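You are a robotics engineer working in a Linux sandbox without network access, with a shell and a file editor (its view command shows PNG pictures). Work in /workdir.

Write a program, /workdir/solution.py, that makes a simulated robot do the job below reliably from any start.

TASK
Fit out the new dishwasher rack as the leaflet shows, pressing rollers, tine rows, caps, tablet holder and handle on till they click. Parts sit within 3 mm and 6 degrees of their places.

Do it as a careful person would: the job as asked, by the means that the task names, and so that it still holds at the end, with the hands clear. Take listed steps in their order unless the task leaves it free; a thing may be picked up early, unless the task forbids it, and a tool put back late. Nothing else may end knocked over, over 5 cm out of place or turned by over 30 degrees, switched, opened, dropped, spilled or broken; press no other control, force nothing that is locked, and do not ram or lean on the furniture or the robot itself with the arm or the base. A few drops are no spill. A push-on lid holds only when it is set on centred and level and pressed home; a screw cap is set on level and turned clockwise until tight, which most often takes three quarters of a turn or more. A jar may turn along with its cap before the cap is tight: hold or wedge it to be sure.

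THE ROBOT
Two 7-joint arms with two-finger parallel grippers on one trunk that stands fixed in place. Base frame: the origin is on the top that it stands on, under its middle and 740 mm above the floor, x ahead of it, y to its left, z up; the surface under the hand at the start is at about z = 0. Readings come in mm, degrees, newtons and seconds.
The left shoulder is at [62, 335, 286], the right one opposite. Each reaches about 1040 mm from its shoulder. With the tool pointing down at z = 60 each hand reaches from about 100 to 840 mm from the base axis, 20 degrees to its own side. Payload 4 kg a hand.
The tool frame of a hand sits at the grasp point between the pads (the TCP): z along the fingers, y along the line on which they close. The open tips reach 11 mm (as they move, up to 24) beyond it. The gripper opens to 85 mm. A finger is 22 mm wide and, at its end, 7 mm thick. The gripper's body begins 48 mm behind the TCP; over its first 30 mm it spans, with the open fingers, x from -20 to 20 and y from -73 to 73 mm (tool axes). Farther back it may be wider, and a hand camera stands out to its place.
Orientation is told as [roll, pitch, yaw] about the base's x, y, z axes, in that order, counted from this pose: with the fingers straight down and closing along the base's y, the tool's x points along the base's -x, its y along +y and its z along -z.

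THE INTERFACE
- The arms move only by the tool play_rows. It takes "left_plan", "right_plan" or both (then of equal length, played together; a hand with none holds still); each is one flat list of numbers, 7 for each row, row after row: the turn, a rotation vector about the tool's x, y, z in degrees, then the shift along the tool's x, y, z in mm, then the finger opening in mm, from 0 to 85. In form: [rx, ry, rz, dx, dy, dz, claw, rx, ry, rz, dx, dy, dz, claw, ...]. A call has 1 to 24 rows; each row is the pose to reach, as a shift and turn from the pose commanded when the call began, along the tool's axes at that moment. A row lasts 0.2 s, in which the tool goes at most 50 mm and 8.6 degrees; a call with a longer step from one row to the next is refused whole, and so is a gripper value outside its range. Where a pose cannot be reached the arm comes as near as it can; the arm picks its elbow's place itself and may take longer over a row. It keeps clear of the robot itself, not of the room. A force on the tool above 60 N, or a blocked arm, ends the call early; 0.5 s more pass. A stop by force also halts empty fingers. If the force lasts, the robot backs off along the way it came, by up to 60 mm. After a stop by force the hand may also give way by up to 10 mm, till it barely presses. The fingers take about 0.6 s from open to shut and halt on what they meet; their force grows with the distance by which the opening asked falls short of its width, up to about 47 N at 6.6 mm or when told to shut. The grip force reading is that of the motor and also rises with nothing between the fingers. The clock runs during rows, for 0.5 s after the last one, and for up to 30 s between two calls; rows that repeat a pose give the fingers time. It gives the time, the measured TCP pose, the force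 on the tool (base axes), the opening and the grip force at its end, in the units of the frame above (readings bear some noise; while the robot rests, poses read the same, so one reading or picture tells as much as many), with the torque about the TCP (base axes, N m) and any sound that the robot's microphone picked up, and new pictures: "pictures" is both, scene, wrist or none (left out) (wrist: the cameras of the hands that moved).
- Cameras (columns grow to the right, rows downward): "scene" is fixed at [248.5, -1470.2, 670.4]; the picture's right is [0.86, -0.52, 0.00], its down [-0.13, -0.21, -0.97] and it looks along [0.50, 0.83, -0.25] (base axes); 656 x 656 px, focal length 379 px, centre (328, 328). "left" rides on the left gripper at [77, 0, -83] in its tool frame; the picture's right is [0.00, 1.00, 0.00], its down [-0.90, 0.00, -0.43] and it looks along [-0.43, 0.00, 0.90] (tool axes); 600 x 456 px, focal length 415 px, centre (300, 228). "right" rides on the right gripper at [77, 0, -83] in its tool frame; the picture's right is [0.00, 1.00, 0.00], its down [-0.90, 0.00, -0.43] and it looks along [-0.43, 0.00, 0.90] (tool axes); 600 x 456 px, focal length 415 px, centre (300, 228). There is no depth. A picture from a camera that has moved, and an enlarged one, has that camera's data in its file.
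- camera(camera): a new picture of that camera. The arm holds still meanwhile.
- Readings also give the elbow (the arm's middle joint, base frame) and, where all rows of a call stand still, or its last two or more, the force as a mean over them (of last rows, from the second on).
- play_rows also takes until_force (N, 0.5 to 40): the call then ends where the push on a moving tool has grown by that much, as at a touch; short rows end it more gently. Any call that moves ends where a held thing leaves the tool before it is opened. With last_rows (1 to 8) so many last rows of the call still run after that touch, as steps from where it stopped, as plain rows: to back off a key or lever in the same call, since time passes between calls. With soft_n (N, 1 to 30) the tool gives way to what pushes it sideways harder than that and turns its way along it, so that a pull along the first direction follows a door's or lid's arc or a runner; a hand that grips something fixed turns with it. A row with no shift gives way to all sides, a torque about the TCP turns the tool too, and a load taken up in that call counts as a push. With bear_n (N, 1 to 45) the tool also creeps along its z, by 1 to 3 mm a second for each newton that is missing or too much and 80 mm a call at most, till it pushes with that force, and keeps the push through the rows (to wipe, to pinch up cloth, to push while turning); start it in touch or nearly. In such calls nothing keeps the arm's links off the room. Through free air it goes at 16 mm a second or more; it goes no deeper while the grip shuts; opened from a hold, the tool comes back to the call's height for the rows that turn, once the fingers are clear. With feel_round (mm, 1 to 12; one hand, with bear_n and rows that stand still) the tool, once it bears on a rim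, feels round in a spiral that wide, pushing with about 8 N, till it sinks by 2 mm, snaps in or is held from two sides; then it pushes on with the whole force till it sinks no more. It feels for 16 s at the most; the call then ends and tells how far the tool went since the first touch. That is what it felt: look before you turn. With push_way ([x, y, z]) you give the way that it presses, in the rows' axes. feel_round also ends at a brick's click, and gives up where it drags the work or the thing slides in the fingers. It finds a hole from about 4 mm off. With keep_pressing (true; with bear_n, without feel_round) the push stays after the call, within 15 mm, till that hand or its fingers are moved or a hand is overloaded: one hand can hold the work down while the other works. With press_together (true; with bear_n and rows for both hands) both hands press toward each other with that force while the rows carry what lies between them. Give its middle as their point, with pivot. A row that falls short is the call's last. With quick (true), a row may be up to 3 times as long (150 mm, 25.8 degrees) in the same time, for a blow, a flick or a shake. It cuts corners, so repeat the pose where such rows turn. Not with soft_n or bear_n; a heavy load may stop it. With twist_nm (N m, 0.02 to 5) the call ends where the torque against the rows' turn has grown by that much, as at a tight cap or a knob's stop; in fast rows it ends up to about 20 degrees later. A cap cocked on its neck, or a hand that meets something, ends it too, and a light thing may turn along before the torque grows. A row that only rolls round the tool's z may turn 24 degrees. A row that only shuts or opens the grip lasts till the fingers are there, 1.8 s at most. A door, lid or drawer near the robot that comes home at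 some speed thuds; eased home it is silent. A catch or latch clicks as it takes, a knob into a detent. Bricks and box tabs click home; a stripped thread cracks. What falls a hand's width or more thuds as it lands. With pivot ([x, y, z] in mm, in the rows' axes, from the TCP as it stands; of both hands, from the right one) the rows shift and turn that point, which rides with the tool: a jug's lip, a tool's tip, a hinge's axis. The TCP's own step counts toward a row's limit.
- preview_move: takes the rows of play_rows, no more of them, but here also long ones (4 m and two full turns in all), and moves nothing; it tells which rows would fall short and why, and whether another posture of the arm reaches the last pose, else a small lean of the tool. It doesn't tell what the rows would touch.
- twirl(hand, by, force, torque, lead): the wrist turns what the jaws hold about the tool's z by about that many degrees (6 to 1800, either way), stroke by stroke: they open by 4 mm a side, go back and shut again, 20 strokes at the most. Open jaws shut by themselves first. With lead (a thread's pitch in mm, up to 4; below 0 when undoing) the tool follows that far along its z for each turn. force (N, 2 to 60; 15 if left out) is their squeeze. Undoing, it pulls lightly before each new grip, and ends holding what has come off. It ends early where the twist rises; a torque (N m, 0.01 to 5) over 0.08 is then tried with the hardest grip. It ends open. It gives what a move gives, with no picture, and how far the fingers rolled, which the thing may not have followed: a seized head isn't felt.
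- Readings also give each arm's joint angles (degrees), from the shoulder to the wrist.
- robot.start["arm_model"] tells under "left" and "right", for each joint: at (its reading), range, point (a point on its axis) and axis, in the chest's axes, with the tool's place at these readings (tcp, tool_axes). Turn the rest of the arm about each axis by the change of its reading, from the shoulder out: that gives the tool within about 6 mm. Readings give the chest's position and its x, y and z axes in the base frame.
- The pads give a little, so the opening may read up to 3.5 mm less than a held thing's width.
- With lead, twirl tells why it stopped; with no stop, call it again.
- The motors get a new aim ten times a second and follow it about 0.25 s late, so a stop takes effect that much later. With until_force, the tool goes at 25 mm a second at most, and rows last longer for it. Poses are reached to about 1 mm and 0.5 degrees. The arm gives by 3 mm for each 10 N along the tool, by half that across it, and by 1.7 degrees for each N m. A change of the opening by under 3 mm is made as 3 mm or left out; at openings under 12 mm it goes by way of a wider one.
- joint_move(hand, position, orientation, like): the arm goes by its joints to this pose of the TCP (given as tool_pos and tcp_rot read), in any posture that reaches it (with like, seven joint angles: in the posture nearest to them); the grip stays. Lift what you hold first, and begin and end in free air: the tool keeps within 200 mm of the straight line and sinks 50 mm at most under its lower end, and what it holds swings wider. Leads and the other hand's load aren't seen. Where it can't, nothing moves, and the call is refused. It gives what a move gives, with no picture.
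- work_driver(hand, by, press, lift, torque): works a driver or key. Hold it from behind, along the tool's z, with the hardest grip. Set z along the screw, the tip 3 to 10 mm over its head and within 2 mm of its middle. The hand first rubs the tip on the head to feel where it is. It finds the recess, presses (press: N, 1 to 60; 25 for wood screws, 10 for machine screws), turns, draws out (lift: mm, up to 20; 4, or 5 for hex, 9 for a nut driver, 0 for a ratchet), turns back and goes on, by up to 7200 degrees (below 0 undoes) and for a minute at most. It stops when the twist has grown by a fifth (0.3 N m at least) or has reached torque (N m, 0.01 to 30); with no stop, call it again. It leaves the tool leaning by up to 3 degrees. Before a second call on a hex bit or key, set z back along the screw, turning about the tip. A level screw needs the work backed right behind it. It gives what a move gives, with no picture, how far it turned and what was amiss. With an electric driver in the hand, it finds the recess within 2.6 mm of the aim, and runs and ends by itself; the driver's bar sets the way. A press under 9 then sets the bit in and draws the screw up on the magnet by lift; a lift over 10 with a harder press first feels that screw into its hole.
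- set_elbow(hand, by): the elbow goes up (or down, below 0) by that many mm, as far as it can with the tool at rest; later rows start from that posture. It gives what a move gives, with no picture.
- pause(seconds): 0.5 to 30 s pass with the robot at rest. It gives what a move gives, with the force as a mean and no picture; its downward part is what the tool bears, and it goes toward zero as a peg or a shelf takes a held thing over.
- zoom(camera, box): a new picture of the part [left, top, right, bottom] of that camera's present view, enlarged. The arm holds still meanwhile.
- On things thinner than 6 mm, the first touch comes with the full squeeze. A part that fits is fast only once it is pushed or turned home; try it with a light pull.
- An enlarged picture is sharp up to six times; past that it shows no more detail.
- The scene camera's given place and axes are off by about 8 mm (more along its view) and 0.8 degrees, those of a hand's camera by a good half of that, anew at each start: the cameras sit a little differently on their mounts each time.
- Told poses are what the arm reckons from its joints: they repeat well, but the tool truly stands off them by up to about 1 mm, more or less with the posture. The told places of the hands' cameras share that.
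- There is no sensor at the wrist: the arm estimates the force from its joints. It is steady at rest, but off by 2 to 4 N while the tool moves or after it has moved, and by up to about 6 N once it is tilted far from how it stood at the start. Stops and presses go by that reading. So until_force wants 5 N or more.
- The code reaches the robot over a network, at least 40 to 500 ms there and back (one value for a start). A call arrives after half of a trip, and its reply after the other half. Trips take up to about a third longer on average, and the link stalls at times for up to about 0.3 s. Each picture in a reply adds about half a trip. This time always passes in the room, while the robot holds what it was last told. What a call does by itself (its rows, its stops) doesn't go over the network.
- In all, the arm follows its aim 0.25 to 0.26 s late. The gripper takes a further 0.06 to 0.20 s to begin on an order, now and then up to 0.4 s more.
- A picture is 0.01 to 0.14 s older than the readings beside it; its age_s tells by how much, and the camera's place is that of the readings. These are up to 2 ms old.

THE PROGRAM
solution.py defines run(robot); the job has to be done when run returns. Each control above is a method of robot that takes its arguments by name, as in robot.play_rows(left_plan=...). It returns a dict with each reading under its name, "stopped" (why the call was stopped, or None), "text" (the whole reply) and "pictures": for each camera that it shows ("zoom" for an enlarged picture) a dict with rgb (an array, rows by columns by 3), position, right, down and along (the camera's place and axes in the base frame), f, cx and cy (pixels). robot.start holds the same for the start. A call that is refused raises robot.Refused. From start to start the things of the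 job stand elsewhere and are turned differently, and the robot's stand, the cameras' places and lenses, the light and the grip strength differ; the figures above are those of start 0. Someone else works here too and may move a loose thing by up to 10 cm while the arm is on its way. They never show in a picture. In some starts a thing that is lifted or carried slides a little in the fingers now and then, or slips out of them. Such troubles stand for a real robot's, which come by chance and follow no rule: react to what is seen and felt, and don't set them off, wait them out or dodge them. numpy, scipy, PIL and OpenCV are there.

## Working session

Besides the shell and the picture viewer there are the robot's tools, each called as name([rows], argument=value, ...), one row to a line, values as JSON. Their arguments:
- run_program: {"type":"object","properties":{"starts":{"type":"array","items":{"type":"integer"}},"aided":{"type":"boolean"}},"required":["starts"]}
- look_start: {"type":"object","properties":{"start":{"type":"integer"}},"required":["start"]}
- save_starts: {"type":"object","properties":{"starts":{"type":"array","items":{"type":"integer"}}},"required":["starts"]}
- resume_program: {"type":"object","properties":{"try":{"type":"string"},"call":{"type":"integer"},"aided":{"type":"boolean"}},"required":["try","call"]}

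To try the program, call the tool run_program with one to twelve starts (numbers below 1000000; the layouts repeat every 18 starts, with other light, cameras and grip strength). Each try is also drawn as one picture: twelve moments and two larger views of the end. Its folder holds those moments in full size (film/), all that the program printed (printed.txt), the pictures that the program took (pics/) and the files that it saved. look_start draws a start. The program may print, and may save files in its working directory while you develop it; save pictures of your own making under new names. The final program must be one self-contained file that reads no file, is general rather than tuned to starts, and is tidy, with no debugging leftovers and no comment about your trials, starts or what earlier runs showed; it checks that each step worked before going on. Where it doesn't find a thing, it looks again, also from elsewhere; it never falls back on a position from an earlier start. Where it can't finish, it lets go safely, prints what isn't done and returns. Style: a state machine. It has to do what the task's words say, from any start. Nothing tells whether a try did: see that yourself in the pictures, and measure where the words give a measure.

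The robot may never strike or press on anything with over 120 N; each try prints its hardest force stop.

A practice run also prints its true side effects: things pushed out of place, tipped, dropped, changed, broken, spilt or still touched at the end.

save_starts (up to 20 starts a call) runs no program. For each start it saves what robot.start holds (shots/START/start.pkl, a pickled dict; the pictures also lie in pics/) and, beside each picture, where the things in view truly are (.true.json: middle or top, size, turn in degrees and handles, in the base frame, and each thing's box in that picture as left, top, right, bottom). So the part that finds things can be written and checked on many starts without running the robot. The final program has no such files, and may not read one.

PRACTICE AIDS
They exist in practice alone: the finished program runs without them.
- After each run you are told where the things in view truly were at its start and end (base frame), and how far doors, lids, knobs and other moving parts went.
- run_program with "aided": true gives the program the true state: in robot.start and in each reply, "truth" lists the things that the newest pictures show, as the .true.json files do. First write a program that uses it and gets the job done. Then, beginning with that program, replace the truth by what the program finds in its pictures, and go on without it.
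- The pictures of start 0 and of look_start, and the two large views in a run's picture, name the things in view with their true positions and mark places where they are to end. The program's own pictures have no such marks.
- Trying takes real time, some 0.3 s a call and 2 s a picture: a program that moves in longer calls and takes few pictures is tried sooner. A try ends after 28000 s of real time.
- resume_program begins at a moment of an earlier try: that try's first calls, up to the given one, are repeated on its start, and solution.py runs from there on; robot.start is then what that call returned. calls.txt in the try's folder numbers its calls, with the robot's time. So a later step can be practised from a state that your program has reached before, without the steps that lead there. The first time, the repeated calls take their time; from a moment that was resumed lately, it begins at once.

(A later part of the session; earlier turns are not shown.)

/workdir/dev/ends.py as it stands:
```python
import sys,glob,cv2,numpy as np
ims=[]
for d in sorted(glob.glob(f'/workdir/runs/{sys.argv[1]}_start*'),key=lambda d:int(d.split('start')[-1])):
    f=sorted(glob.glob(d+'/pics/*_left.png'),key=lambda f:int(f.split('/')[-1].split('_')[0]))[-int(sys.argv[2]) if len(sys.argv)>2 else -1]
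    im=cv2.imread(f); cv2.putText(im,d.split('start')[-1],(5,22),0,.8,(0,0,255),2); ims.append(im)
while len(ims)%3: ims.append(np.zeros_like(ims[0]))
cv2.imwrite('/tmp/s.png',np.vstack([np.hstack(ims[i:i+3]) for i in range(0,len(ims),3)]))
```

run_program(starts=[171,172,173,174,175,176,177,178,179,180,181,182])

```text
start 171: the program ran to its end; ended at 2484 s after 1247 calls; force stops 0; side effects: none; picture: runs/058_start171/film.png
truly, at the start (base frame, mm): wire rack frame middle [452.0, 397.0, 44.0], turned 38.0 degrees; cutlery holder middle [663.0, 529.0, 35.0], turned 45.0 degrees; cutlery divider middle [722.0, 589.0, 45.0], turned 45.0 degrees; tine row middle [371.0, -10.0, 30.0], turned 45.0 degrees; tine row middle [334.0, 26.0, 30.0], turned 45.0 degrees; tine row middle [298.0, 63.0, 30.0], turned 45.0 degrees; tine row middle [261.0, 100.0, 30.0], turned 45.0 degrees; rack handle middle [198.0, 127.0, 15.0], turned 45.0 degrees; roller clip middle [764.0, 410.0, 21.0], turned 45.0 degrees; roller clip middle [802.0, 449.0, 21.0], turned 45.0 degrees; roller clip middle [841.0, 488.0, 21.0], turned 45.0 degrees; roller clip middle [908.0, 501.0, 13.0], turned 108.0 degrees; prong cap middle [450.0, 143.0, 7.0], turned 122.0 degrees; prong cap middle [277.0, 176.0, 11.0], turned 78.0 degrees; prong cap middle [378.0, 145.0, 14.0], turned 45.0 degrees; prong cap middle [397.0, 109.0, 11.0], turned -62.0 degrees
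truly, at the end (base frame, mm): wire rack frame middle [449.0, 397.0, 44.0], turned 38.0 degrees; cutlery holder middle [499.0, 484.0, 41.0], turned 38.0 degrees; cutlery divider middle [499.0, 484.0, 55.0], turned 40.0 degrees; tine row middle [372.0, 422.0, 36.0], turned -142.0 degrees; tine row middle [399.0, 388.0, 36.0], turned -142.0 degrees; tine row middle [426.0, 353.0, 36.0], turned -142.0 degrees; tine row middle [453.0, 319.0, 36.0], turned 38.0 degrees; roller clip middle [288.0, 356.0, 19.0], turned -142.0 degrees; roller clip middle [608.0, 440.0, 19.0], turned 38.0 degrees; roller clip middle [527.0, 544.0, 19.0], turned 38.0 degrees; prong cap middle [421.0, 510.0, 87.0], turned 67.0 degrees; prong cap middle [368.0, 468.0, 87.0], turned -37.0 degrees; prong cap middle [395.0, 489.0, 87.0], turned -37.0 degrees; tablet holder middle [559.0, 406.0, 25.0], turned -157.0 degrees; leaflet middle [250.0, 583.0, 133.0], turned 45.0 degrees; parts tray middle [756.0, 538.0, 6.0], turned 45.0 degrees
roller clip: it did not go on its seat
fitted a roller clip
fitted a roller clip
fitted a roller clip
roller clip: the fingers did not close on it
roller clip: it is not where it was seen
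fitted a roller clip
fitted a tine row
fitted a tine row
fitted a tine row
fitted a tine row
fitted a prong cap
fitted a prong cap
fitted a prong cap
fitted a prong cap
fitted a prong cap
fitted a prong cap
fitted a tablet holder
fitted a cutlery holder
fitted a cutlery divider
fitted a handle
the rack is fitted out

start 172: the program ran to its end; ended at 2769 s after 1204 calls; force stops 0; side effects: none; picture: runs/058_start172/film.png
truly, at the start (base frame, mm): wire rack frame middle [501.0, 337.0, 44.0], turned 49.0 degrees; cutlery holder middle [657.0, 528.0, 35.0], turned 46.0 degrees; cutlery divider middle [715.0, 588.0, 45.0], turned 46.0 degrees; tine row middle [371.0, -11.0, 30.0], turned 45.0 degrees; tine row middle [334.0, 26.0, 30.0], turned 45.0 degrees; tine row middle [298.0, 63.0, 30.0], turned 45.0 degrees; tine row middle [261.0, 100.0, 30.0], turned 45.0 degrees; rack handle middle [198.0, 127.0, 15.0], turned 45.0 degrees; roller clip middle [759.0, 411.0, 21.0], turned 46.0 degrees; roller clip middle [798.0, 451.0, 21.0], turned 46.0 degrees; roller clip middle [836.0, 490.0, 21.0], turned 46.0 degrees; roller clip middle [921.0, 595.0, 9.0], turned -102.0 degrees; prong cap middle [374.0, 141.0, 11.0], turned -139.0 degrees; prong cap middle [302.0, 196.0, 11.0], turned -101.0 degrees; prong cap middle [342.0, 154.0, 11.0], turned -31.0 degrees; prong cap middle [319.0, 240.0, 11.0], turned -154.0 degrees
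truly, at the end (base frame, mm): wire rack frame middle [500.0, 338.0, 44.0], turned 48.0 degrees; cutlery holder middle [533.0, 431.0, 41.0], turned 48.0 degrees; cutlery divider middle [532.0, 432.0, 55.0], turned -132.0 degrees; tine row middle [419.0, 350.0, 36.0], turned 48.0 degrees; tine row middle [452.0, 321.0, 36.0], turned -132.0 degrees; tine row middle [485.0, 291.0, 36.0], turned 48.0 degrees; tine row middle [518.0, 262.0, 36.0], turned 48.0 degrees; rack handle middle [577.0, 270.0, 63.0], turned 48.0 degrees; roller clip middle [446.0, 182.0, 19.0], turned 49.0 degrees; roller clip middle [348.0, 270.0, 19.0], turned 49.0 degrees; roller clip middle [649.0, 409.0, 19.0], turned -132.0 degrees; roller clip middle [551.0, 497.0, 19.0], turned -131.0 degrees; prong cap middle [453.0, 445.0, 87.0], turned 94.0 degrees; prong cap middle [430.0, 419.0, 87.0], turned -57.0 degrees; tablet holder middle [606.0, 367.0, 24.0], turned 6.0 degrees; leaflet middle [290.0, 536.0, 133.0], turned 47.0 degrees
roller clip: it did not go on its seat
fitted a roller clip
fitted a roller clip
roller clip: it slid in the fingers
fitted a roller clip
fitted a roller clip
fitted a tine row
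fitted a tine row
tine row: it did not go on its seat
fitted a tine row
tine row: it slid in the fingers
fitted a tine row
fitted a prong cap
fitted a prong cap
fitted a prong cap
fitted a prong cap
fitted a prong cap
fitted a prong cap
fitted a tablet holder
fitted a cutlery holder
fitted a cutlery divider
fitted a handle
the rack is fitted out

start 173: the program ran to its end; ended at 2572 s after 1359 calls; force stops 0; side effects: none; picture: runs/058_start173/film.png
truly, at the start (base frame, mm): wire rack frame middle [535.0, 329.0, 44.0], turned 142.0 degrees; cutlery holder middle [645.0, 532.0, 35.0], turned 40.0 degrees; cutlery divider middle [710.0, 585.0, 45.0], turned 40.0 degrees; tine row middle [371.0, -10.0, 30.0], turned 45.0 degrees; tine row middle [334.0, 26.0, 30.0], turned 45.0 degrees; tine row middle [298.0, 63.0, 30.0], turned 45.0 degrees; tine row middle [261.0, 100.0, 30.0], turned 45.0 degrees; rack handle middle [324.0, 297.0, 9.0], turned -25.0 degrees; roller clip middle [734.0, 404.0, 21.0], turned 40.0 degrees; roller clip middle [776.0, 439.0, 21.0], turned 40.0 degrees; roller clip middle [818.0, 474.0, 21.0], turned 40.0 degrees; roller clip middle [989.0, 564.0, 9.0], turned -176.0 degrees; prong cap middle [421.0, 131.0, 11.0], turned -81.0 degrees; prong cap middle [414.0, 110.0, 14.0], turned 45.0 degrees; prong cap middle [490.0, 71.0, 11.0], turned 142.0 degrees; prong cap middle [451.0, 111.0, 11.0], turned -140.0 degrees
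truly, at the end (base frame, mm): wire rack frame middle [535.0, 330.0, 44.0], turned 143.0 degrees; cutlery holder middle [440.0, 356.0, 41.0], turned 143.0 degrees; cutlery divider middle [440.0, 356.0, 55.0], turned 142.0 degrees; tine row middle [529.0, 248.0, 36.0], turned -37.0 degrees; tine row middle [556.0, 283.0, 36.0], turned 143.0 degrees; tine row middle [582.0, 318.0, 36.0], turned 143.0 degrees; tine row middle [609.0, 353.0, 36.0], turned 143.0 degrees; rack handle middle [597.0, 411.0, 63.0], turned -37.0 degrees; roller clip middle [694.0, 288.0, 19.0], turned 142.0 degrees; roller clip middle [614.0, 183.0, 19.0], turned 142.0 degrees; roller clip middle [453.0, 473.0, 19.0], turned -38.0 degrees; roller clip middle [373.0, 368.0, 19.0], turned 143.0 degrees; prong cap middle [513.0, 213.0, 87.0], turned -143.0 degrees; prong cap middle [567.0, 171.0, 87.0], turned -23.0 degrees; prong cap middle [540.0, 192.0, 87.0], turned 82.0 degrees; prong cap middle [432.0, 275.0, 87.0], turned 7.0 degrees
fitted a roller clip
fitted a roller clip
fitted a roller clip
roller clip: it has moved
roller clip: it is not where it was seen
roller clip: it slid in the fingers
roller clip: it slipped out
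fitted a roller clip
fitted a tine row
fitted a tine row
fitted a tine row
fitted a tine row
fitted a prong cap
fitted a prong cap
fitted a prong cap
fitted a prong cap
fitted a prong cap
fitted a prong cap
fitted a tablet holder
fitted a cutlery holder
fitted a cutlery divider
handle: it did not go on its seat
fitted a handle
the rack is fitted out

start 174: the program ran to its end; ended at 2673 s after 1421 calls; force stops 0; side effects: none; picture: runs/058_start174/film.png
truly, at the start (base frame, mm): wire rack frame middle [531.0, 337.0, 44.0], turned 115.0 degrees; cutlery holder middle [663.0, 529.0, 35.0], turned 45.0 degrees; cutlery divider middle [723.0, 588.0, 45.0], turned 45.0 degrees; tine row middle [391.0, -19.0, 30.0], turned 47.0 degrees; tine row middle [353.0, 17.0, 30.0], turned 47.0 degrees; tine row middle [119.0, 173.0, 9.0], turned 40.0 degrees; tine row middle [319.0, 58.0, 12.0], turned -144.0 degrees; rack handle middle [245.0, 114.0, 13.0], turned 42.0 degrees; roller clip middle [764.0, 410.0, 21.0], turned 45.0 degrees; roller clip middle [803.0, 449.0, 21.0], turned 45.0 degrees; roller clip middle [841.0, 488.0, 21.0], turned 45.0 degrees; roller clip middle [901.0, 558.0, 21.0], turned 120.0 degrees; prong cap middle [483.0, 93.0, 11.0], turned -50.0 degrees; prong cap middle [415.0, 132.0, 11.0], turned 108.0 degrees; prong cap middle [279.0, 304.0, 7.0], turned -116.0 degrees; prong cap middle [373.0, 134.0, 11.0], turned 0.0 degrees
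truly, at the end (base frame, mm): wire rack frame middle [529.0, 338.0, 44.0], turned 115.0 degrees; cutlery holder middle [456.0, 405.0, 41.0], turned -65.0 degrees; cutlery divider middle [456.0, 405.0, 55.0], turned 115.0 degrees; tine row middle [566.0, 306.0, 36.0], turned 115.0 degrees; tine row middle [606.0, 325.0, 36.0], turned 115.0 degrees; tine row middle [526.0, 287.0, 36.0], turned -65.0 degrees; tine row middle [486.0, 269.0, 36.0], turned -65.0 degrees; rack handle middle [622.0, 382.0, 63.0], turned 115.0 degrees; roller clip middle [651.0, 228.0, 19.0], turned 115.0 degrees; roller clip middle [532.0, 172.0, 19.0], turned 115.0 degrees; roller clip middle [522.0, 503.0, 19.0], turned -64.0 degrees; roller clip middle [402.0, 447.0, 19.0], turned -65.0 degrees; prong cap middle [412.0, 336.0, 87.0], turned 109.0 degrees; prong cap middle [427.0, 306.0, 87.0], turned 50.0 degrees; prong cap middle [485.0, 183.0, 87.0], turned -95.0 degrees; prong cap middle [441.0, 275.0, 87.0], turned -124.0 degrees
fitted a roller clip
fitted a roller clip
fitted a roller clip
fitted a roller clip
fitted a tine row
fitted a tine row
fitted a tine row
fitted a tine row
fitted a prong cap
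fitted a prong cap
fitted a prong cap
fitted a prong cap
fitted a prong cap
fitted a prong cap
fitted a tablet holder
fitted a cutlery holder
fitted a cutlery divider
fitted a handle
the rack is fitted out

start 175: the program ran to its end; ended at 2720 s after 1418 calls; force stops 0; side effects: none; picture: runs/058_start175/film.png
truly, at the start (base frame, mm): wire rack frame middle [503.0, 353.0, 44.0], turned 45.0 degrees; cutlery holder middle [652.0, 539.0, 35.0], turned 45.0 degrees; cutlery divider middle [712.0, 598.0, 45.0], turned 45.0 degrees; tine row middle [371.0, -10.0, 30.0], turned 45.0 degrees; tine row middle [334.0, 26.0, 30.0], turned 45.0 degrees; tine row middle [298.0, 63.0, 30.0], turned 45.0 degrees; tine row middle [265.0, 117.0, 12.0], turned 39.0 degrees; rack handle middle [129.0, 220.0, 9.0], turned -154.0 degrees; roller clip middle [752.0, 420.0, 21.0], turned 45.0 degrees; roller clip middle [791.0, 459.0, 21.0], turned 45.0 degrees; roller clip middle [830.0, 497.0, 21.0], turned 45.0 degrees; roller clip middle [767.0, 708.0, 21.0], turned -11.0 degrees; prong cap middle [473.0, 71.0, 11.0], turned 74.0 degrees; prong cap middle [474.0, 24.0, 7.0], turned -135.0 degrees; prong cap middle [437.0, 99.0, 11.0], turned -49.0 degrees; prong cap middle [373.0, 129.0, 11.0], turned -52.0 degrees
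truly, at the end (base frame, mm): wire rack frame middle [504.0, 354.0, 44.0], turned 45.0 degrees; cutlery holder middle [542.0, 446.0, 41.0], turned 46.0 degrees; cutlery divider middle [543.0, 448.0, 55.0], turned 46.0 degrees; tine row middle [455.0, 339.0, 36.0], turned 45.0 degrees; tine row middle [486.0, 308.0, 36.0], turned 45.0 degrees; tine row middle [518.0, 277.0, 36.0], turned 45.0 degrees; tine row middle [424.0, 370.0, 36.0], turned -135.0 degrees; rack handle middle [577.0, 282.0, 63.0], turned 45.0 degrees; roller clip middle [349.0, 294.0, 19.0], turned 46.0 degrees; roller clip middle [656.0, 417.0, 19.0], turned -135.0 degrees; roller clip middle [562.0, 510.0, 19.0], turned -132.0 degrees; prong cap middle [438.0, 439.0, 87.0], turned -32.0 degrees; prong cap middle [462.0, 463.0, 87.0], turned 74.0 degrees; prong cap middle [414.0, 414.0, 87.0], turned -29.0 degrees; tablet holder middle [611.0, 377.0, 24.0], turned -166.0 degrees; leaflet middle [281.0, 527.0, 133.0], turned 57.0 degrees
fitted a roller clip
fitted a roller clip
roller clip: the fingers did not close on it
roller clip: it is not where it was seen
fitted a roller clip
fitted a roller clip
fitted a tine row
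fitted a tine row
fitted a tine row
fitted a tine row
fitted a prong cap
fitted a prong cap
fitted a prong cap
fitted a prong cap
fitted a prong cap
fitted a prong cap
fitted a tablet holder
fitted a cutlery holder
fitted a cutlery divider
fitted a handle
the rack is fitted out

start 176: the program ran to its end; ended at 2708 s after 1296 calls; force stops 0; side effects: none; picture: runs/058_start176/film.png
truly, at the start (base frame, mm): wire rack frame middle [469.0, 400.0, 44.0], turned 45.0 degrees; cutlery holder middle [663.0, 529.0, 35.0], turned 45.0 degrees; cutlery divider middle [722.0, 589.0, 45.0], turned 45.0 degrees; tine row middle [363.0, -4.0, 30.0], turned 46.0 degrees; tine row middle [325.0, 33.0, 30.0], turned 46.0 degrees; tine row middle [288.0, 69.0, 30.0], turned 46.0 degrees; tine row middle [228.0, 103.0, 12.0], turned -119.0 degrees; rack handle middle [187.0, 132.0, 15.0], turned 46.0 degrees; roller clip middle [764.0, 410.0, 21.0], turned 45.0 degrees; roller clip middle [802.0, 449.0, 21.0], turned 45.0 degrees; roller clip middle [841.0, 488.0, 21.0], turned 45.0 degrees; roller clip middle [755.0, 708.0, 21.0], turned -11.0 degrees; prong cap middle [475.0, 85.0, 11.0], turned -66.0 degrees; prong cap middle [445.0, 51.0, 11.0], turned -118.0 degrees; prong cap middle [367.0, 152.0, 14.0], turned 46.0 degrees; prong cap middle [435.0, 90.0, 11.0], turned -58.0 degrees
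truly, at the end (base frame, mm): wire rack frame middle [468.0, 401.0, 44.0], turned 45.0 degrees; cutlery holder middle [507.0, 492.0, 41.0], turned 44.0 degrees; cutlery divider middle [507.0, 493.0, 55.0], turned -136.0 degrees; tine row middle [419.0, 386.0, 36.0], turned -135.0 degrees; tine row middle [450.0, 355.0, 36.0], turned 45.0 degrees; tine row middle [480.0, 324.0, 36.0], turned 45.0 degrees; tine row middle [388.0, 418.0, 36.0], turned -135.0 degrees; rack handle middle [540.0, 327.0, 63.0], turned 45.0 degrees; roller clip middle [404.0, 248.0, 19.0], turned 44.0 degrees; roller clip middle [528.0, 556.0, 19.0], turned -136.0 degrees; roller clip middle [621.0, 462.0, 19.0], turned 44.0 degrees; prong cap middle [427.0, 510.0, 87.0], turned 72.0 degrees; prong cap middle [403.0, 486.0, 87.0], turned -61.0 degrees; prong cap middle [379.0, 462.0, 87.0], turned -28.0 degrees; tablet holder middle [575.0, 422.0, 25.0], turned -178.0 degrees; leaflet middle [273.0, 564.0, 133.0], turned 48.0 degrees
fitted a roller clip
fitted a roller clip
roller clip: it is not home
fitted a roller clip
roller clip: it slid in the fingers
fitted a roller clip
fitted a tine row
fitted a tine row
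fitted a tine row
fitted a tine row
fitted a prong cap
fitted a prong cap
prong cap: the fingers met something
prong cap: the fingers met something
fitted a prong cap
fitted a prong cap
fitted a prong cap
fitted a prong cap
fitted a tablet holder
fitted a cutlery holder
fitted a cutlery divider
fitted a handle
the rack is fitted out

start 177: the program ran to its end; ended at 3111 s after 1454 calls; force stops 0; side effects: none; picture: runs/058_start177/film.png
truly, at the start (base frame, mm): wire rack frame middle [465.0, 382.0, 44.0], turned 52.0 degrees; cutlery holder middle [663.0, 529.0, 35.0], turned 45.0 degrees; cutlery divider middle [722.0, 589.0, 45.0], turned 45.0 degrees; tine row middle [371.0, -10.0, 30.0], turned 45.0 degrees; tine row middle [334.0, 26.0, 30.0], turned 45.0 degrees; tine row middle [298.0, 63.0, 30.0], turned 45.0 degrees; tine row middle [261.0, 100.0, 30.0], turned 45.0 degrees; rack handle middle [118.0, 202.0, 9.0], turned 150.0 degrees; roller clip middle [764.0, 410.0, 21.0], turned 45.0 degrees; roller clip middle [802.0, 449.0, 21.0], turned 45.0 degrees; roller clip middle [841.0, 488.0, 21.0], turned 45.0 degrees; roller clip middle [842.0, 686.0, 9.0], turned -144.0 degrees; prong cap middle [373.0, 185.0, 11.0], turned -136.0 degrees; prong cap middle [422.0, 12.0, 11.0], turned -172.0 degrees; prong cap middle [248.0, 260.0, 7.0], turned 102.0 degrees; prong cap middle [351.0, 160.0, 11.0], turned -42.0 degrees
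truly, at the end (base frame, mm): wire rack frame middle [465.0, 382.0, 44.0], turned 52.0 degrees; cutlery holder middle [492.0, 478.0, 41.0], turned 52.0 degrees; cutlery divider middle [492.0, 479.0, 55.0], turned 53.0 degrees; tine row middle [384.0, 387.0, 36.0], turned -128.0 degrees; tine row middle [419.0, 361.0, 36.0], turned 52.0 degrees; tine row middle [454.0, 334.0, 36.0], turned 52.0 degrees; tine row middle [488.0, 307.0, 36.0], turned 52.0 degrees; rack handle middle [547.0, 319.0, 63.0], turned 52.0 degrees; roller clip middle [423.0, 222.0, 19.0], turned 53.0 degrees; roller clip middle [319.0, 302.0, 19.0], turned -128.0 degrees; roller clip middle [608.0, 463.0, 19.0], turned -128.0 degrees; prong cap middle [327.0, 376.0, 87.0], turned -54.0 degrees; prong cap middle [390.0, 457.0, 87.0], turned -19.0 degrees; prong cap middle [307.0, 349.0, 87.0], turned -53.0 degrees; prong cap middle [348.0, 403.0, 87.0], turned 167.0 degrees; prong cap middle [369.0, 430.0, 87.0], turned 52.0 degrees
fitted a roller clip
roller clip: it slipped out
fitted a roller clip
fitted a roller clip
roller clip: it slipped out
roller clip: it slipped out
fitted a roller clip
fitted a tine row
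fitted a tine row
fitted a tine row
fitted a tine row
fitted a prong cap
fitted a prong cap
prong cap: it slipped out
fitted a prong cap
fitted a prong cap
fitted a prong cap
prong cap: no way to take it was found
fitted a prong cap
fitted a tablet holder
fitted a cutlery holder
fitted a cutlery divider
fitted a handle
the rack is fitted out

start 178: the program ran to its end; ended at 2734 s after 1378 calls; force stops 0; side effects: none; picture: runs/058_start178/film.png
truly, at the start (base frame, mm): wire rack frame middle [494.0, 360.0, 44.0], turned -134.0 degrees; cutlery holder middle [663.0, 529.0, 35.0], turned 45.0 degrees; cutlery divider middle [722.0, 589.0, 45.0], turned 45.0 degrees; tine row middle [371.0, -10.0, 30.0], turned 45.0 degrees; tine row middle [334.0, 26.0, 30.0], turned 45.0 degrees; tine row middle [298.0, 63.0, 30.0], turned 45.0 degrees; tine row middle [261.0, 100.0, 30.0], turned 45.0 degrees; rack handle middle [146.0, 204.0, 9.0], turned 12.0 degrees; roller clip middle [764.0, 410.0, 21.0], turned 45.0 degrees; roller clip middle [802.0, 449.0, 21.0], turned 45.0 degrees; roller clip middle [841.0, 488.0, 21.0], turned 45.0 degrees; roller clip middle [827.0, 690.0, 9.0], turned -146.0 degrees; prong cap middle [427.0, 83.0, 11.0], turned 108.0 degrees; prong cap middle [217.0, 201.0, 11.0], turned -147.0 degrees; prong cap middle [324.0, 230.0, 11.0], turned -101.0 degrees; prong cap middle [298.0, 187.0, 11.0], turned 118.0 degrees
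truly, at the end (base frame, mm): wire rack frame middle [489.0, 362.0, 44.0], turned -135.0 degrees; cutlery holder middle [452.0, 271.0, 41.0], turned -135.0 degrees; cutlery divider middle [452.0, 271.0, 55.0], turned 46.0 degrees; tine row middle [569.0, 346.0, 36.0], turned 45.0 degrees; tine row middle [538.0, 377.0, 36.0], turned -135.0 degrees; tine row middle [507.0, 408.0, 36.0], turned -135.0 degrees; tine row middle [475.0, 439.0, 36.0], turned -135.0 degrees; rack handle middle [416.0, 434.0, 63.0], turned -135.0 degrees; roller clip middle [550.0, 515.0, 19.0], turned -135.0 degrees; roller clip middle [644.0, 423.0, 19.0], turned -135.0 degrees; roller clip middle [337.0, 299.0, 19.0], turned -136.0 degrees; roller clip middle [431.0, 206.0, 19.0], turned -135.0 degrees; prong cap middle [531.0, 254.0, 87.0], turned -150.0 degrees; prong cap middle [579.0, 302.0, 87.0], turned 166.0 degrees; tablet holder middle [382.0, 339.0, 24.0], turned 136.0 degrees; leaflet middle [277.0, 576.0, 133.0], turned 48.0 degrees
fitted a roller clip
fitted a roller clip
fitted a roller clip
fitted a roller clip
fitted a tine row
fitted a tine row
fitted a tine row
fitted a tine row
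fitted a prong cap
fitted a prong cap
fitted a prong cap
fitted a prong cap
fitted a prong cap
fitted a prong cap
fitted a tablet holder
fitted a cutlery holder
cutlery divider: it did not go on its seat
cutlery divider: it slid in the fingers
fitted a cutlery divider
fitted a handle
the rack is fitted out

start 179: the program ran to its end; ended at 2256 s after 1235 calls; force stops 0; side effects: none; picture: runs/058_start179/film.png
truly, at the start (base frame, mm): wire rack frame middle [512.0, 335.0, 44.0], turned 124.0 degrees; cutlery holder middle [630.0, 536.0, 35.0], turned 43.0 degrees; cutlery divider middle [691.0, 594.0, 45.0], turned 43.0 degrees; tine row middle [371.0, -10.0, 30.0], turned 45.0 degrees; tine row middle [334.0, 26.0, 30.0], turned 45.0 degrees; tine row middle [294.0, 46.0, 12.0], turned -136.0 degrees; tine row middle [261.0, 100.0, 30.0], turned 45.0 degrees; rack handle middle [198.0, 127.0, 15.0], turned 45.0 degrees; roller clip middle [727.0, 414.0, 21.0], turned 43.0 degrees; roller clip middle [767.0, 452.0, 21.0], turned 43.0 degrees; roller clip middle [807.0, 490.0, 21.0], turned 43.0 degrees; prong cap middle [338.0, 255.0, 7.0], turned 128.0 degrees; prong cap middle [327.0, 190.0, 11.0], turned -170.0 degrees; prong cap middle [291.0, 175.0, 11.0], turned 18.0 degrees; prong cap middle [421.0, 88.0, 11.0], turned 118.0 degrees; tablet holder middle [805.0, 601.0, 18.0], turned 20.0 degrees
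truly, at the end (base frame, mm): wire rack frame middle [512.0, 333.0, 44.0], turned 125.0 degrees; cutlery holder middle [428.0, 386.0, 41.0], turned -55.0 degrees; cutlery divider middle [427.0, 387.0, 55.0], turned 125.0 degrees; tine row middle [518.0, 282.0, 36.0], turned 125.0 degrees; tine row middle [554.0, 307.0, 36.0], turned 125.0 degrees; tine row middle [482.0, 257.0, 36.0], turned -55.0 degrees; tine row middle [590.0, 333.0, 36.0], turned 125.0 degrees; rack handle middle [596.0, 392.0, 63.0], turned 125.0 degrees; roller clip middle [651.0, 245.0, 19.0], turned 125.0 degrees; roller clip middle [543.0, 169.0, 19.0], turned 125.0 degrees; roller clip middle [477.0, 494.0, 19.0], turned -56.0 degrees; roller clip middle [369.0, 419.0, 19.0], turned 125.0 degrees; prong cap middle [436.0, 256.0, 87.0], turned 94.0 degrees; prong cap middle [417.0, 284.0, 87.0], turned 35.0 degrees; prong cap middle [475.0, 200.0, 87.0], turned 142.0 degrees; prong cap middle [456.0, 228.0, 87.0], turned 35.0 degrees
fitted a roller clip
fitted a roller clip
roller clip: it did not go on its seat
fitted a roller clip
fitted a roller clip
fitted a tine row
fitted a tine row
fitted a tine row
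fitted a tine row
fitted a prong cap
fitted a prong cap
fitted a prong cap
fitted a prong cap
fitted a prong cap
fitted a prong cap
fitted a tablet holder
fitted a cutlery holder
fitted a cutlery divider
fitted a handle
the rack is fitted out

start 180: the program ran to its end; ended at 2671 s after 1241 calls; force stops 0; side effects: none; picture: runs/058_start180/film.png
truly, at the start (base frame, mm): wire rack frame middle [461.0, 394.0, 44.0], turned 46.0 degrees; cutlery holder middle [663.0, 529.0, 35.0], turned 45.0 degrees; cutlery divider middle [722.0, 589.0, 45.0], turned 45.0 degrees; tine row middle [371.0, -10.0, 30.0], turned 45.0 degrees; tine row middle [334.0, 26.0, 30.0], turned 45.0 degrees; tine row middle [298.0, 63.0, 30.0], turned 45.0 degrees; tine row middle [260.0, 126.0, 12.0], turned -124.0 degrees; rack handle middle [167.0, 130.0, 13.0], turned -143.0 degrees; roller clip middle [764.0, 410.0, 21.0], turned 45.0 degrees; roller clip middle [802.0, 449.0, 21.0], turned 45.0 degrees; roller clip middle [841.0, 488.0, 21.0], turned 45.0 degrees; prong cap middle [435.0, 118.0, 11.0], turned 173.0 degrees; prong cap middle [447.0, 68.0, 11.0], turned -172.0 degrees; prong cap middle [522.0, 96.0, 7.0], turned -4.0 degrees; prong cap middle [369.0, 192.0, 11.0], turned -58.0 degrees; prong cap middle [317.0, 202.0, 11.0], turned 153.0 degrees
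truly, at the end (base frame, mm): wire rack frame middle [464.0, 391.0, 44.0], turned 48.0 degrees; cutlery holder middle [499.0, 485.0, 41.0], turned 48.0 degrees; cutlery divider middle [500.0, 486.0, 55.0], turned 48.0 degrees; tine row middle [416.0, 374.0, 36.0], turned 48.0 degrees; tine row middle [449.0, 344.0, 36.0], turned 48.0 degrees; tine row middle [481.0, 315.0, 36.0], turned 48.0 degrees; tine row middle [384.0, 404.0, 36.0], turned -132.0 degrees; rack handle middle [540.0, 322.0, 63.0], turned -132.0 degrees; roller clip middle [409.0, 236.0, 19.0], turned 47.0 degrees; roller clip middle [312.0, 324.0, 19.0], turned -132.0 degrees; roller clip middle [614.0, 461.0, 19.0], turned -132.0 degrees; roller clip middle [516.0, 549.0, 19.0], turned 48.0 degrees; prong cap middle [372.0, 448.0, 87.0], turned -57.0 degrees; prong cap middle [304.0, 372.0, 87.0], turned -87.0 degrees; prong cap middle [395.0, 473.0, 87.0], turned -58.0 degrees; prong cap middle [418.0, 498.0, 87.0], turned -23.0 degrees
fitted a roller clip
fitted a roller clip
roller clip: it slid in the fingers
fitted a roller clip
fitted a roller clip
fitted a tine row
fitted a tine row
fitted a tine row
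fitted a tine row
fitted a prong cap
fitted a prong cap
fitted a prong cap
fitted a prong cap
fitted a prong cap
fitted a prong cap
fitted a tablet holder
fitted a cutlery holder
cutlery divider: it did not go on its seat
cutlery divider: it slid in the fingers
fitted a cutlery divider
fitted a handle
the rack is fitted out

start 181: the program ran to its end; ended at 2577 s after 1331 calls; force stops 0; side effects: none; picture: runs/058_start181/film.png
truly, at the start (base frame, mm): wire rack frame middle [493.0, 372.0, 44.0], turned 45.0 degrees; cutlery holder middle [663.0, 529.0, 35.0], turned 45.0 degrees; cutlery divider middle [723.0, 588.0, 45.0], turned 45.0 degrees; tine row middle [371.0, -11.0, 30.0], turned 45.0 degrees; tine row middle [334.0, 26.0, 30.0], turned 45.0 degrees; tine row middle [298.0, 63.0, 30.0], turned 45.0 degrees; tine row middle [273.0, 97.0, 12.0], turned -142.0 degrees; rack handle middle [122.0, 189.0, 9.0], turned 59.0 degrees; roller clip middle [764.0, 410.0, 21.0], turned 45.0 degrees; roller clip middle [803.0, 449.0, 21.0], turned 45.0 degrees; roller clip middle [841.0, 488.0, 21.0], turned 45.0 degrees; prong cap middle [443.0, 117.0, 11.0], turned 162.0 degrees; prong cap middle [350.0, 241.0, 7.0], turned 29.0 degrees; prong cap middle [420.0, 84.0, 11.0], turned -109.0 degrees; prong cap middle [295.0, 258.0, 11.0], turned 127.0 degrees; prong cap middle [340.0, 196.0, 11.0], turned 39.0 degrees
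truly, at the end (base frame, mm): wire rack frame middle [492.0, 371.0, 44.0], turned 46.0 degrees; cutlery holder middle [529.0, 463.0, 41.0], turned 46.0 degrees; cutlery divider middle [529.0, 464.0, 55.0], turned 45.0 degrees; tine row middle [443.0, 356.0, 36.0], turned 46.0 degrees; tine row middle [475.0, 325.0, 36.0], turned 46.0 degrees; tine row middle [506.0, 294.0, 36.0], turned 46.0 degrees; tine row middle [412.0, 387.0, 36.0], turned -134.0 degrees; rack handle middle [566.0, 299.0, 63.0], turned -134.0 degrees; roller clip middle [432.0, 218.0, 19.0], turned 46.0 degrees; roller clip middle [337.0, 310.0, 19.0], turned -134.0 degrees; roller clip middle [644.0, 435.0, 19.0], turned -134.0 degrees; roller clip middle [550.0, 528.0, 19.0], turned 45.0 degrees; prong cap middle [450.0, 480.0, 87.0], turned 60.0 degrees; prong cap middle [426.0, 455.0, 87.0], turned -45.0 degrees; prong cap middle [402.0, 431.0, 87.0], turned 73.0 degrees; tablet holder middle [599.0, 395.0, 24.0], turned -169.0 degrees
fitted a roller clip
fitted a roller clip
roller clip: it slid in the fingers
fitted a roller clip
fitted a roller clip
fitted a tine row
fitted a tine row
fitted a tine row
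fitted a tine row
fitted a prong cap
fitted a prong cap
fitted a prong cap
fitted a prong cap
fitted a prong cap
fitted a prong cap
fitted a tablet holder
fitted a cutlery holder
fitted a cutlery divider
fitted a handle
the rack is fitted out

start 182: the program ran to its end; ended at 2844 s after 1287 calls; force stops 0; side effects: none; picture: runs/058_start182/film.png
truly, at the start (base frame, mm): wire rack frame middle [485.0, 359.0, 44.0], turned 44.0 degrees; cutlery holder middle [663.0, 529.0, 35.0], turned 45.0 degrees; cutlery divider middle [722.0, 589.0, 45.0], turned 45.0 degrees; tine row middle [364.0, -16.0, 30.0], turned 42.0 degrees; tine row middle [329.0, 23.0, 30.0], turned 42.0 degrees; tine row middle [295.0, 62.0, 30.0], turned 42.0 degrees; tine row middle [260.0, 100.0, 30.0], turned 42.0 degrees; rack handle middle [199.0, 131.0, 15.0], turned 42.0 degrees; roller clip middle [764.0, 410.0, 21.0], turned 45.0 degrees; roller clip middle [802.0, 449.0, 21.0], turned 45.0 degrees; roller clip middle [841.0, 488.0, 21.0], turned 45.0 degrees; roller clip middle [925.0, 597.0, 9.0], turned -96.0 degrees; prong cap middle [446.0, 64.0, 14.0], turned 42.0 degrees; prong cap middle [445.0, 106.0, 11.0], turned -60.0 degrees; prong cap middle [409.0, 147.0, 11.0], turned -63.0 degrees; prong cap middle [366.0, 151.0, 11.0], turned -99.0 degrees
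truly, at the end (base frame, mm): wire rack frame middle [515.0, 349.0, 44.0], turned 43.0 degrees; cutlery holder middle [556.0, 438.0, 41.0], turned 43.0 degrees; cutlery divider middle [556.0, 438.0, 55.0], turned 44.0 degrees; tine row middle [435.0, 368.0, 36.0], turned -137.0 degrees; tine row middle [466.0, 336.0, 36.0], turned 43.0 degrees; tine row middle [496.0, 304.0, 36.0], turned 43.0 degrees; tine row middle [526.0, 272.0, 36.0], turned 43.0 degrees; rack handle middle [586.0, 274.0, 63.0], turned 43.0 degrees; roller clip middle [448.0, 198.0, 19.0], turned 43.0 degrees; roller clip middle [358.0, 294.0, 19.0], turned 43.0 degrees; roller clip middle [669.0, 407.0, 19.0], turned -136.0 degrees; roller clip middle [579.0, 503.0, 19.0], turned -135.0 degrees; prong cap middle [353.0, 342.0, 87.0], turned -20.0 degrees; prong cap middle [477.0, 459.0, 87.0], turned -30.0 degrees; prong cap middle [452.0, 436.0, 87.0], turned 74.0 degrees; prong cap middle [403.0, 389.0, 87.0], turned -47.0 degrees
roller clip: the rack was not where it had been
roller clip: it did not go on its seat
fitted a roller clip
fitted a roller clip
roller clip: the way was blocked
fitted a roller clip
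roller clip: it slid in the fingers
fitted a roller clip
fitted a tine row
fitted a tine row
fitted a tine row
fitted a tine row
fitted a prong cap
fitted a prong cap
fitted a prong cap
fitted a prong cap
fitted a prong cap
fitted a prong cap
fitted a tablet holder
fitted a cutlery holder
cutlery divider: it did not go on its seat
cutlery divider: it slid in the fingers
fitted a cutlery divider
fitted a handle
the rack is fitted out
```

```bash
cd /workdir && cp solution.py dev/final_058.py && ls runs/058_start171 runs/058_start171/film && python3 dev/ends.py 058
```

```text
runs/058_start171:
calls.txt
film
film.png
pics
printed.txt
solution.py

runs/058_start171/film:
00_0s.png
01_58s.png
02_148s.png
03_232s.png
04_367s.png
05_572s.png
06_881s.png
07_1089s.png
08_1344s.png
09_1658s.png
10_2043s.png
11_2484s.png
```

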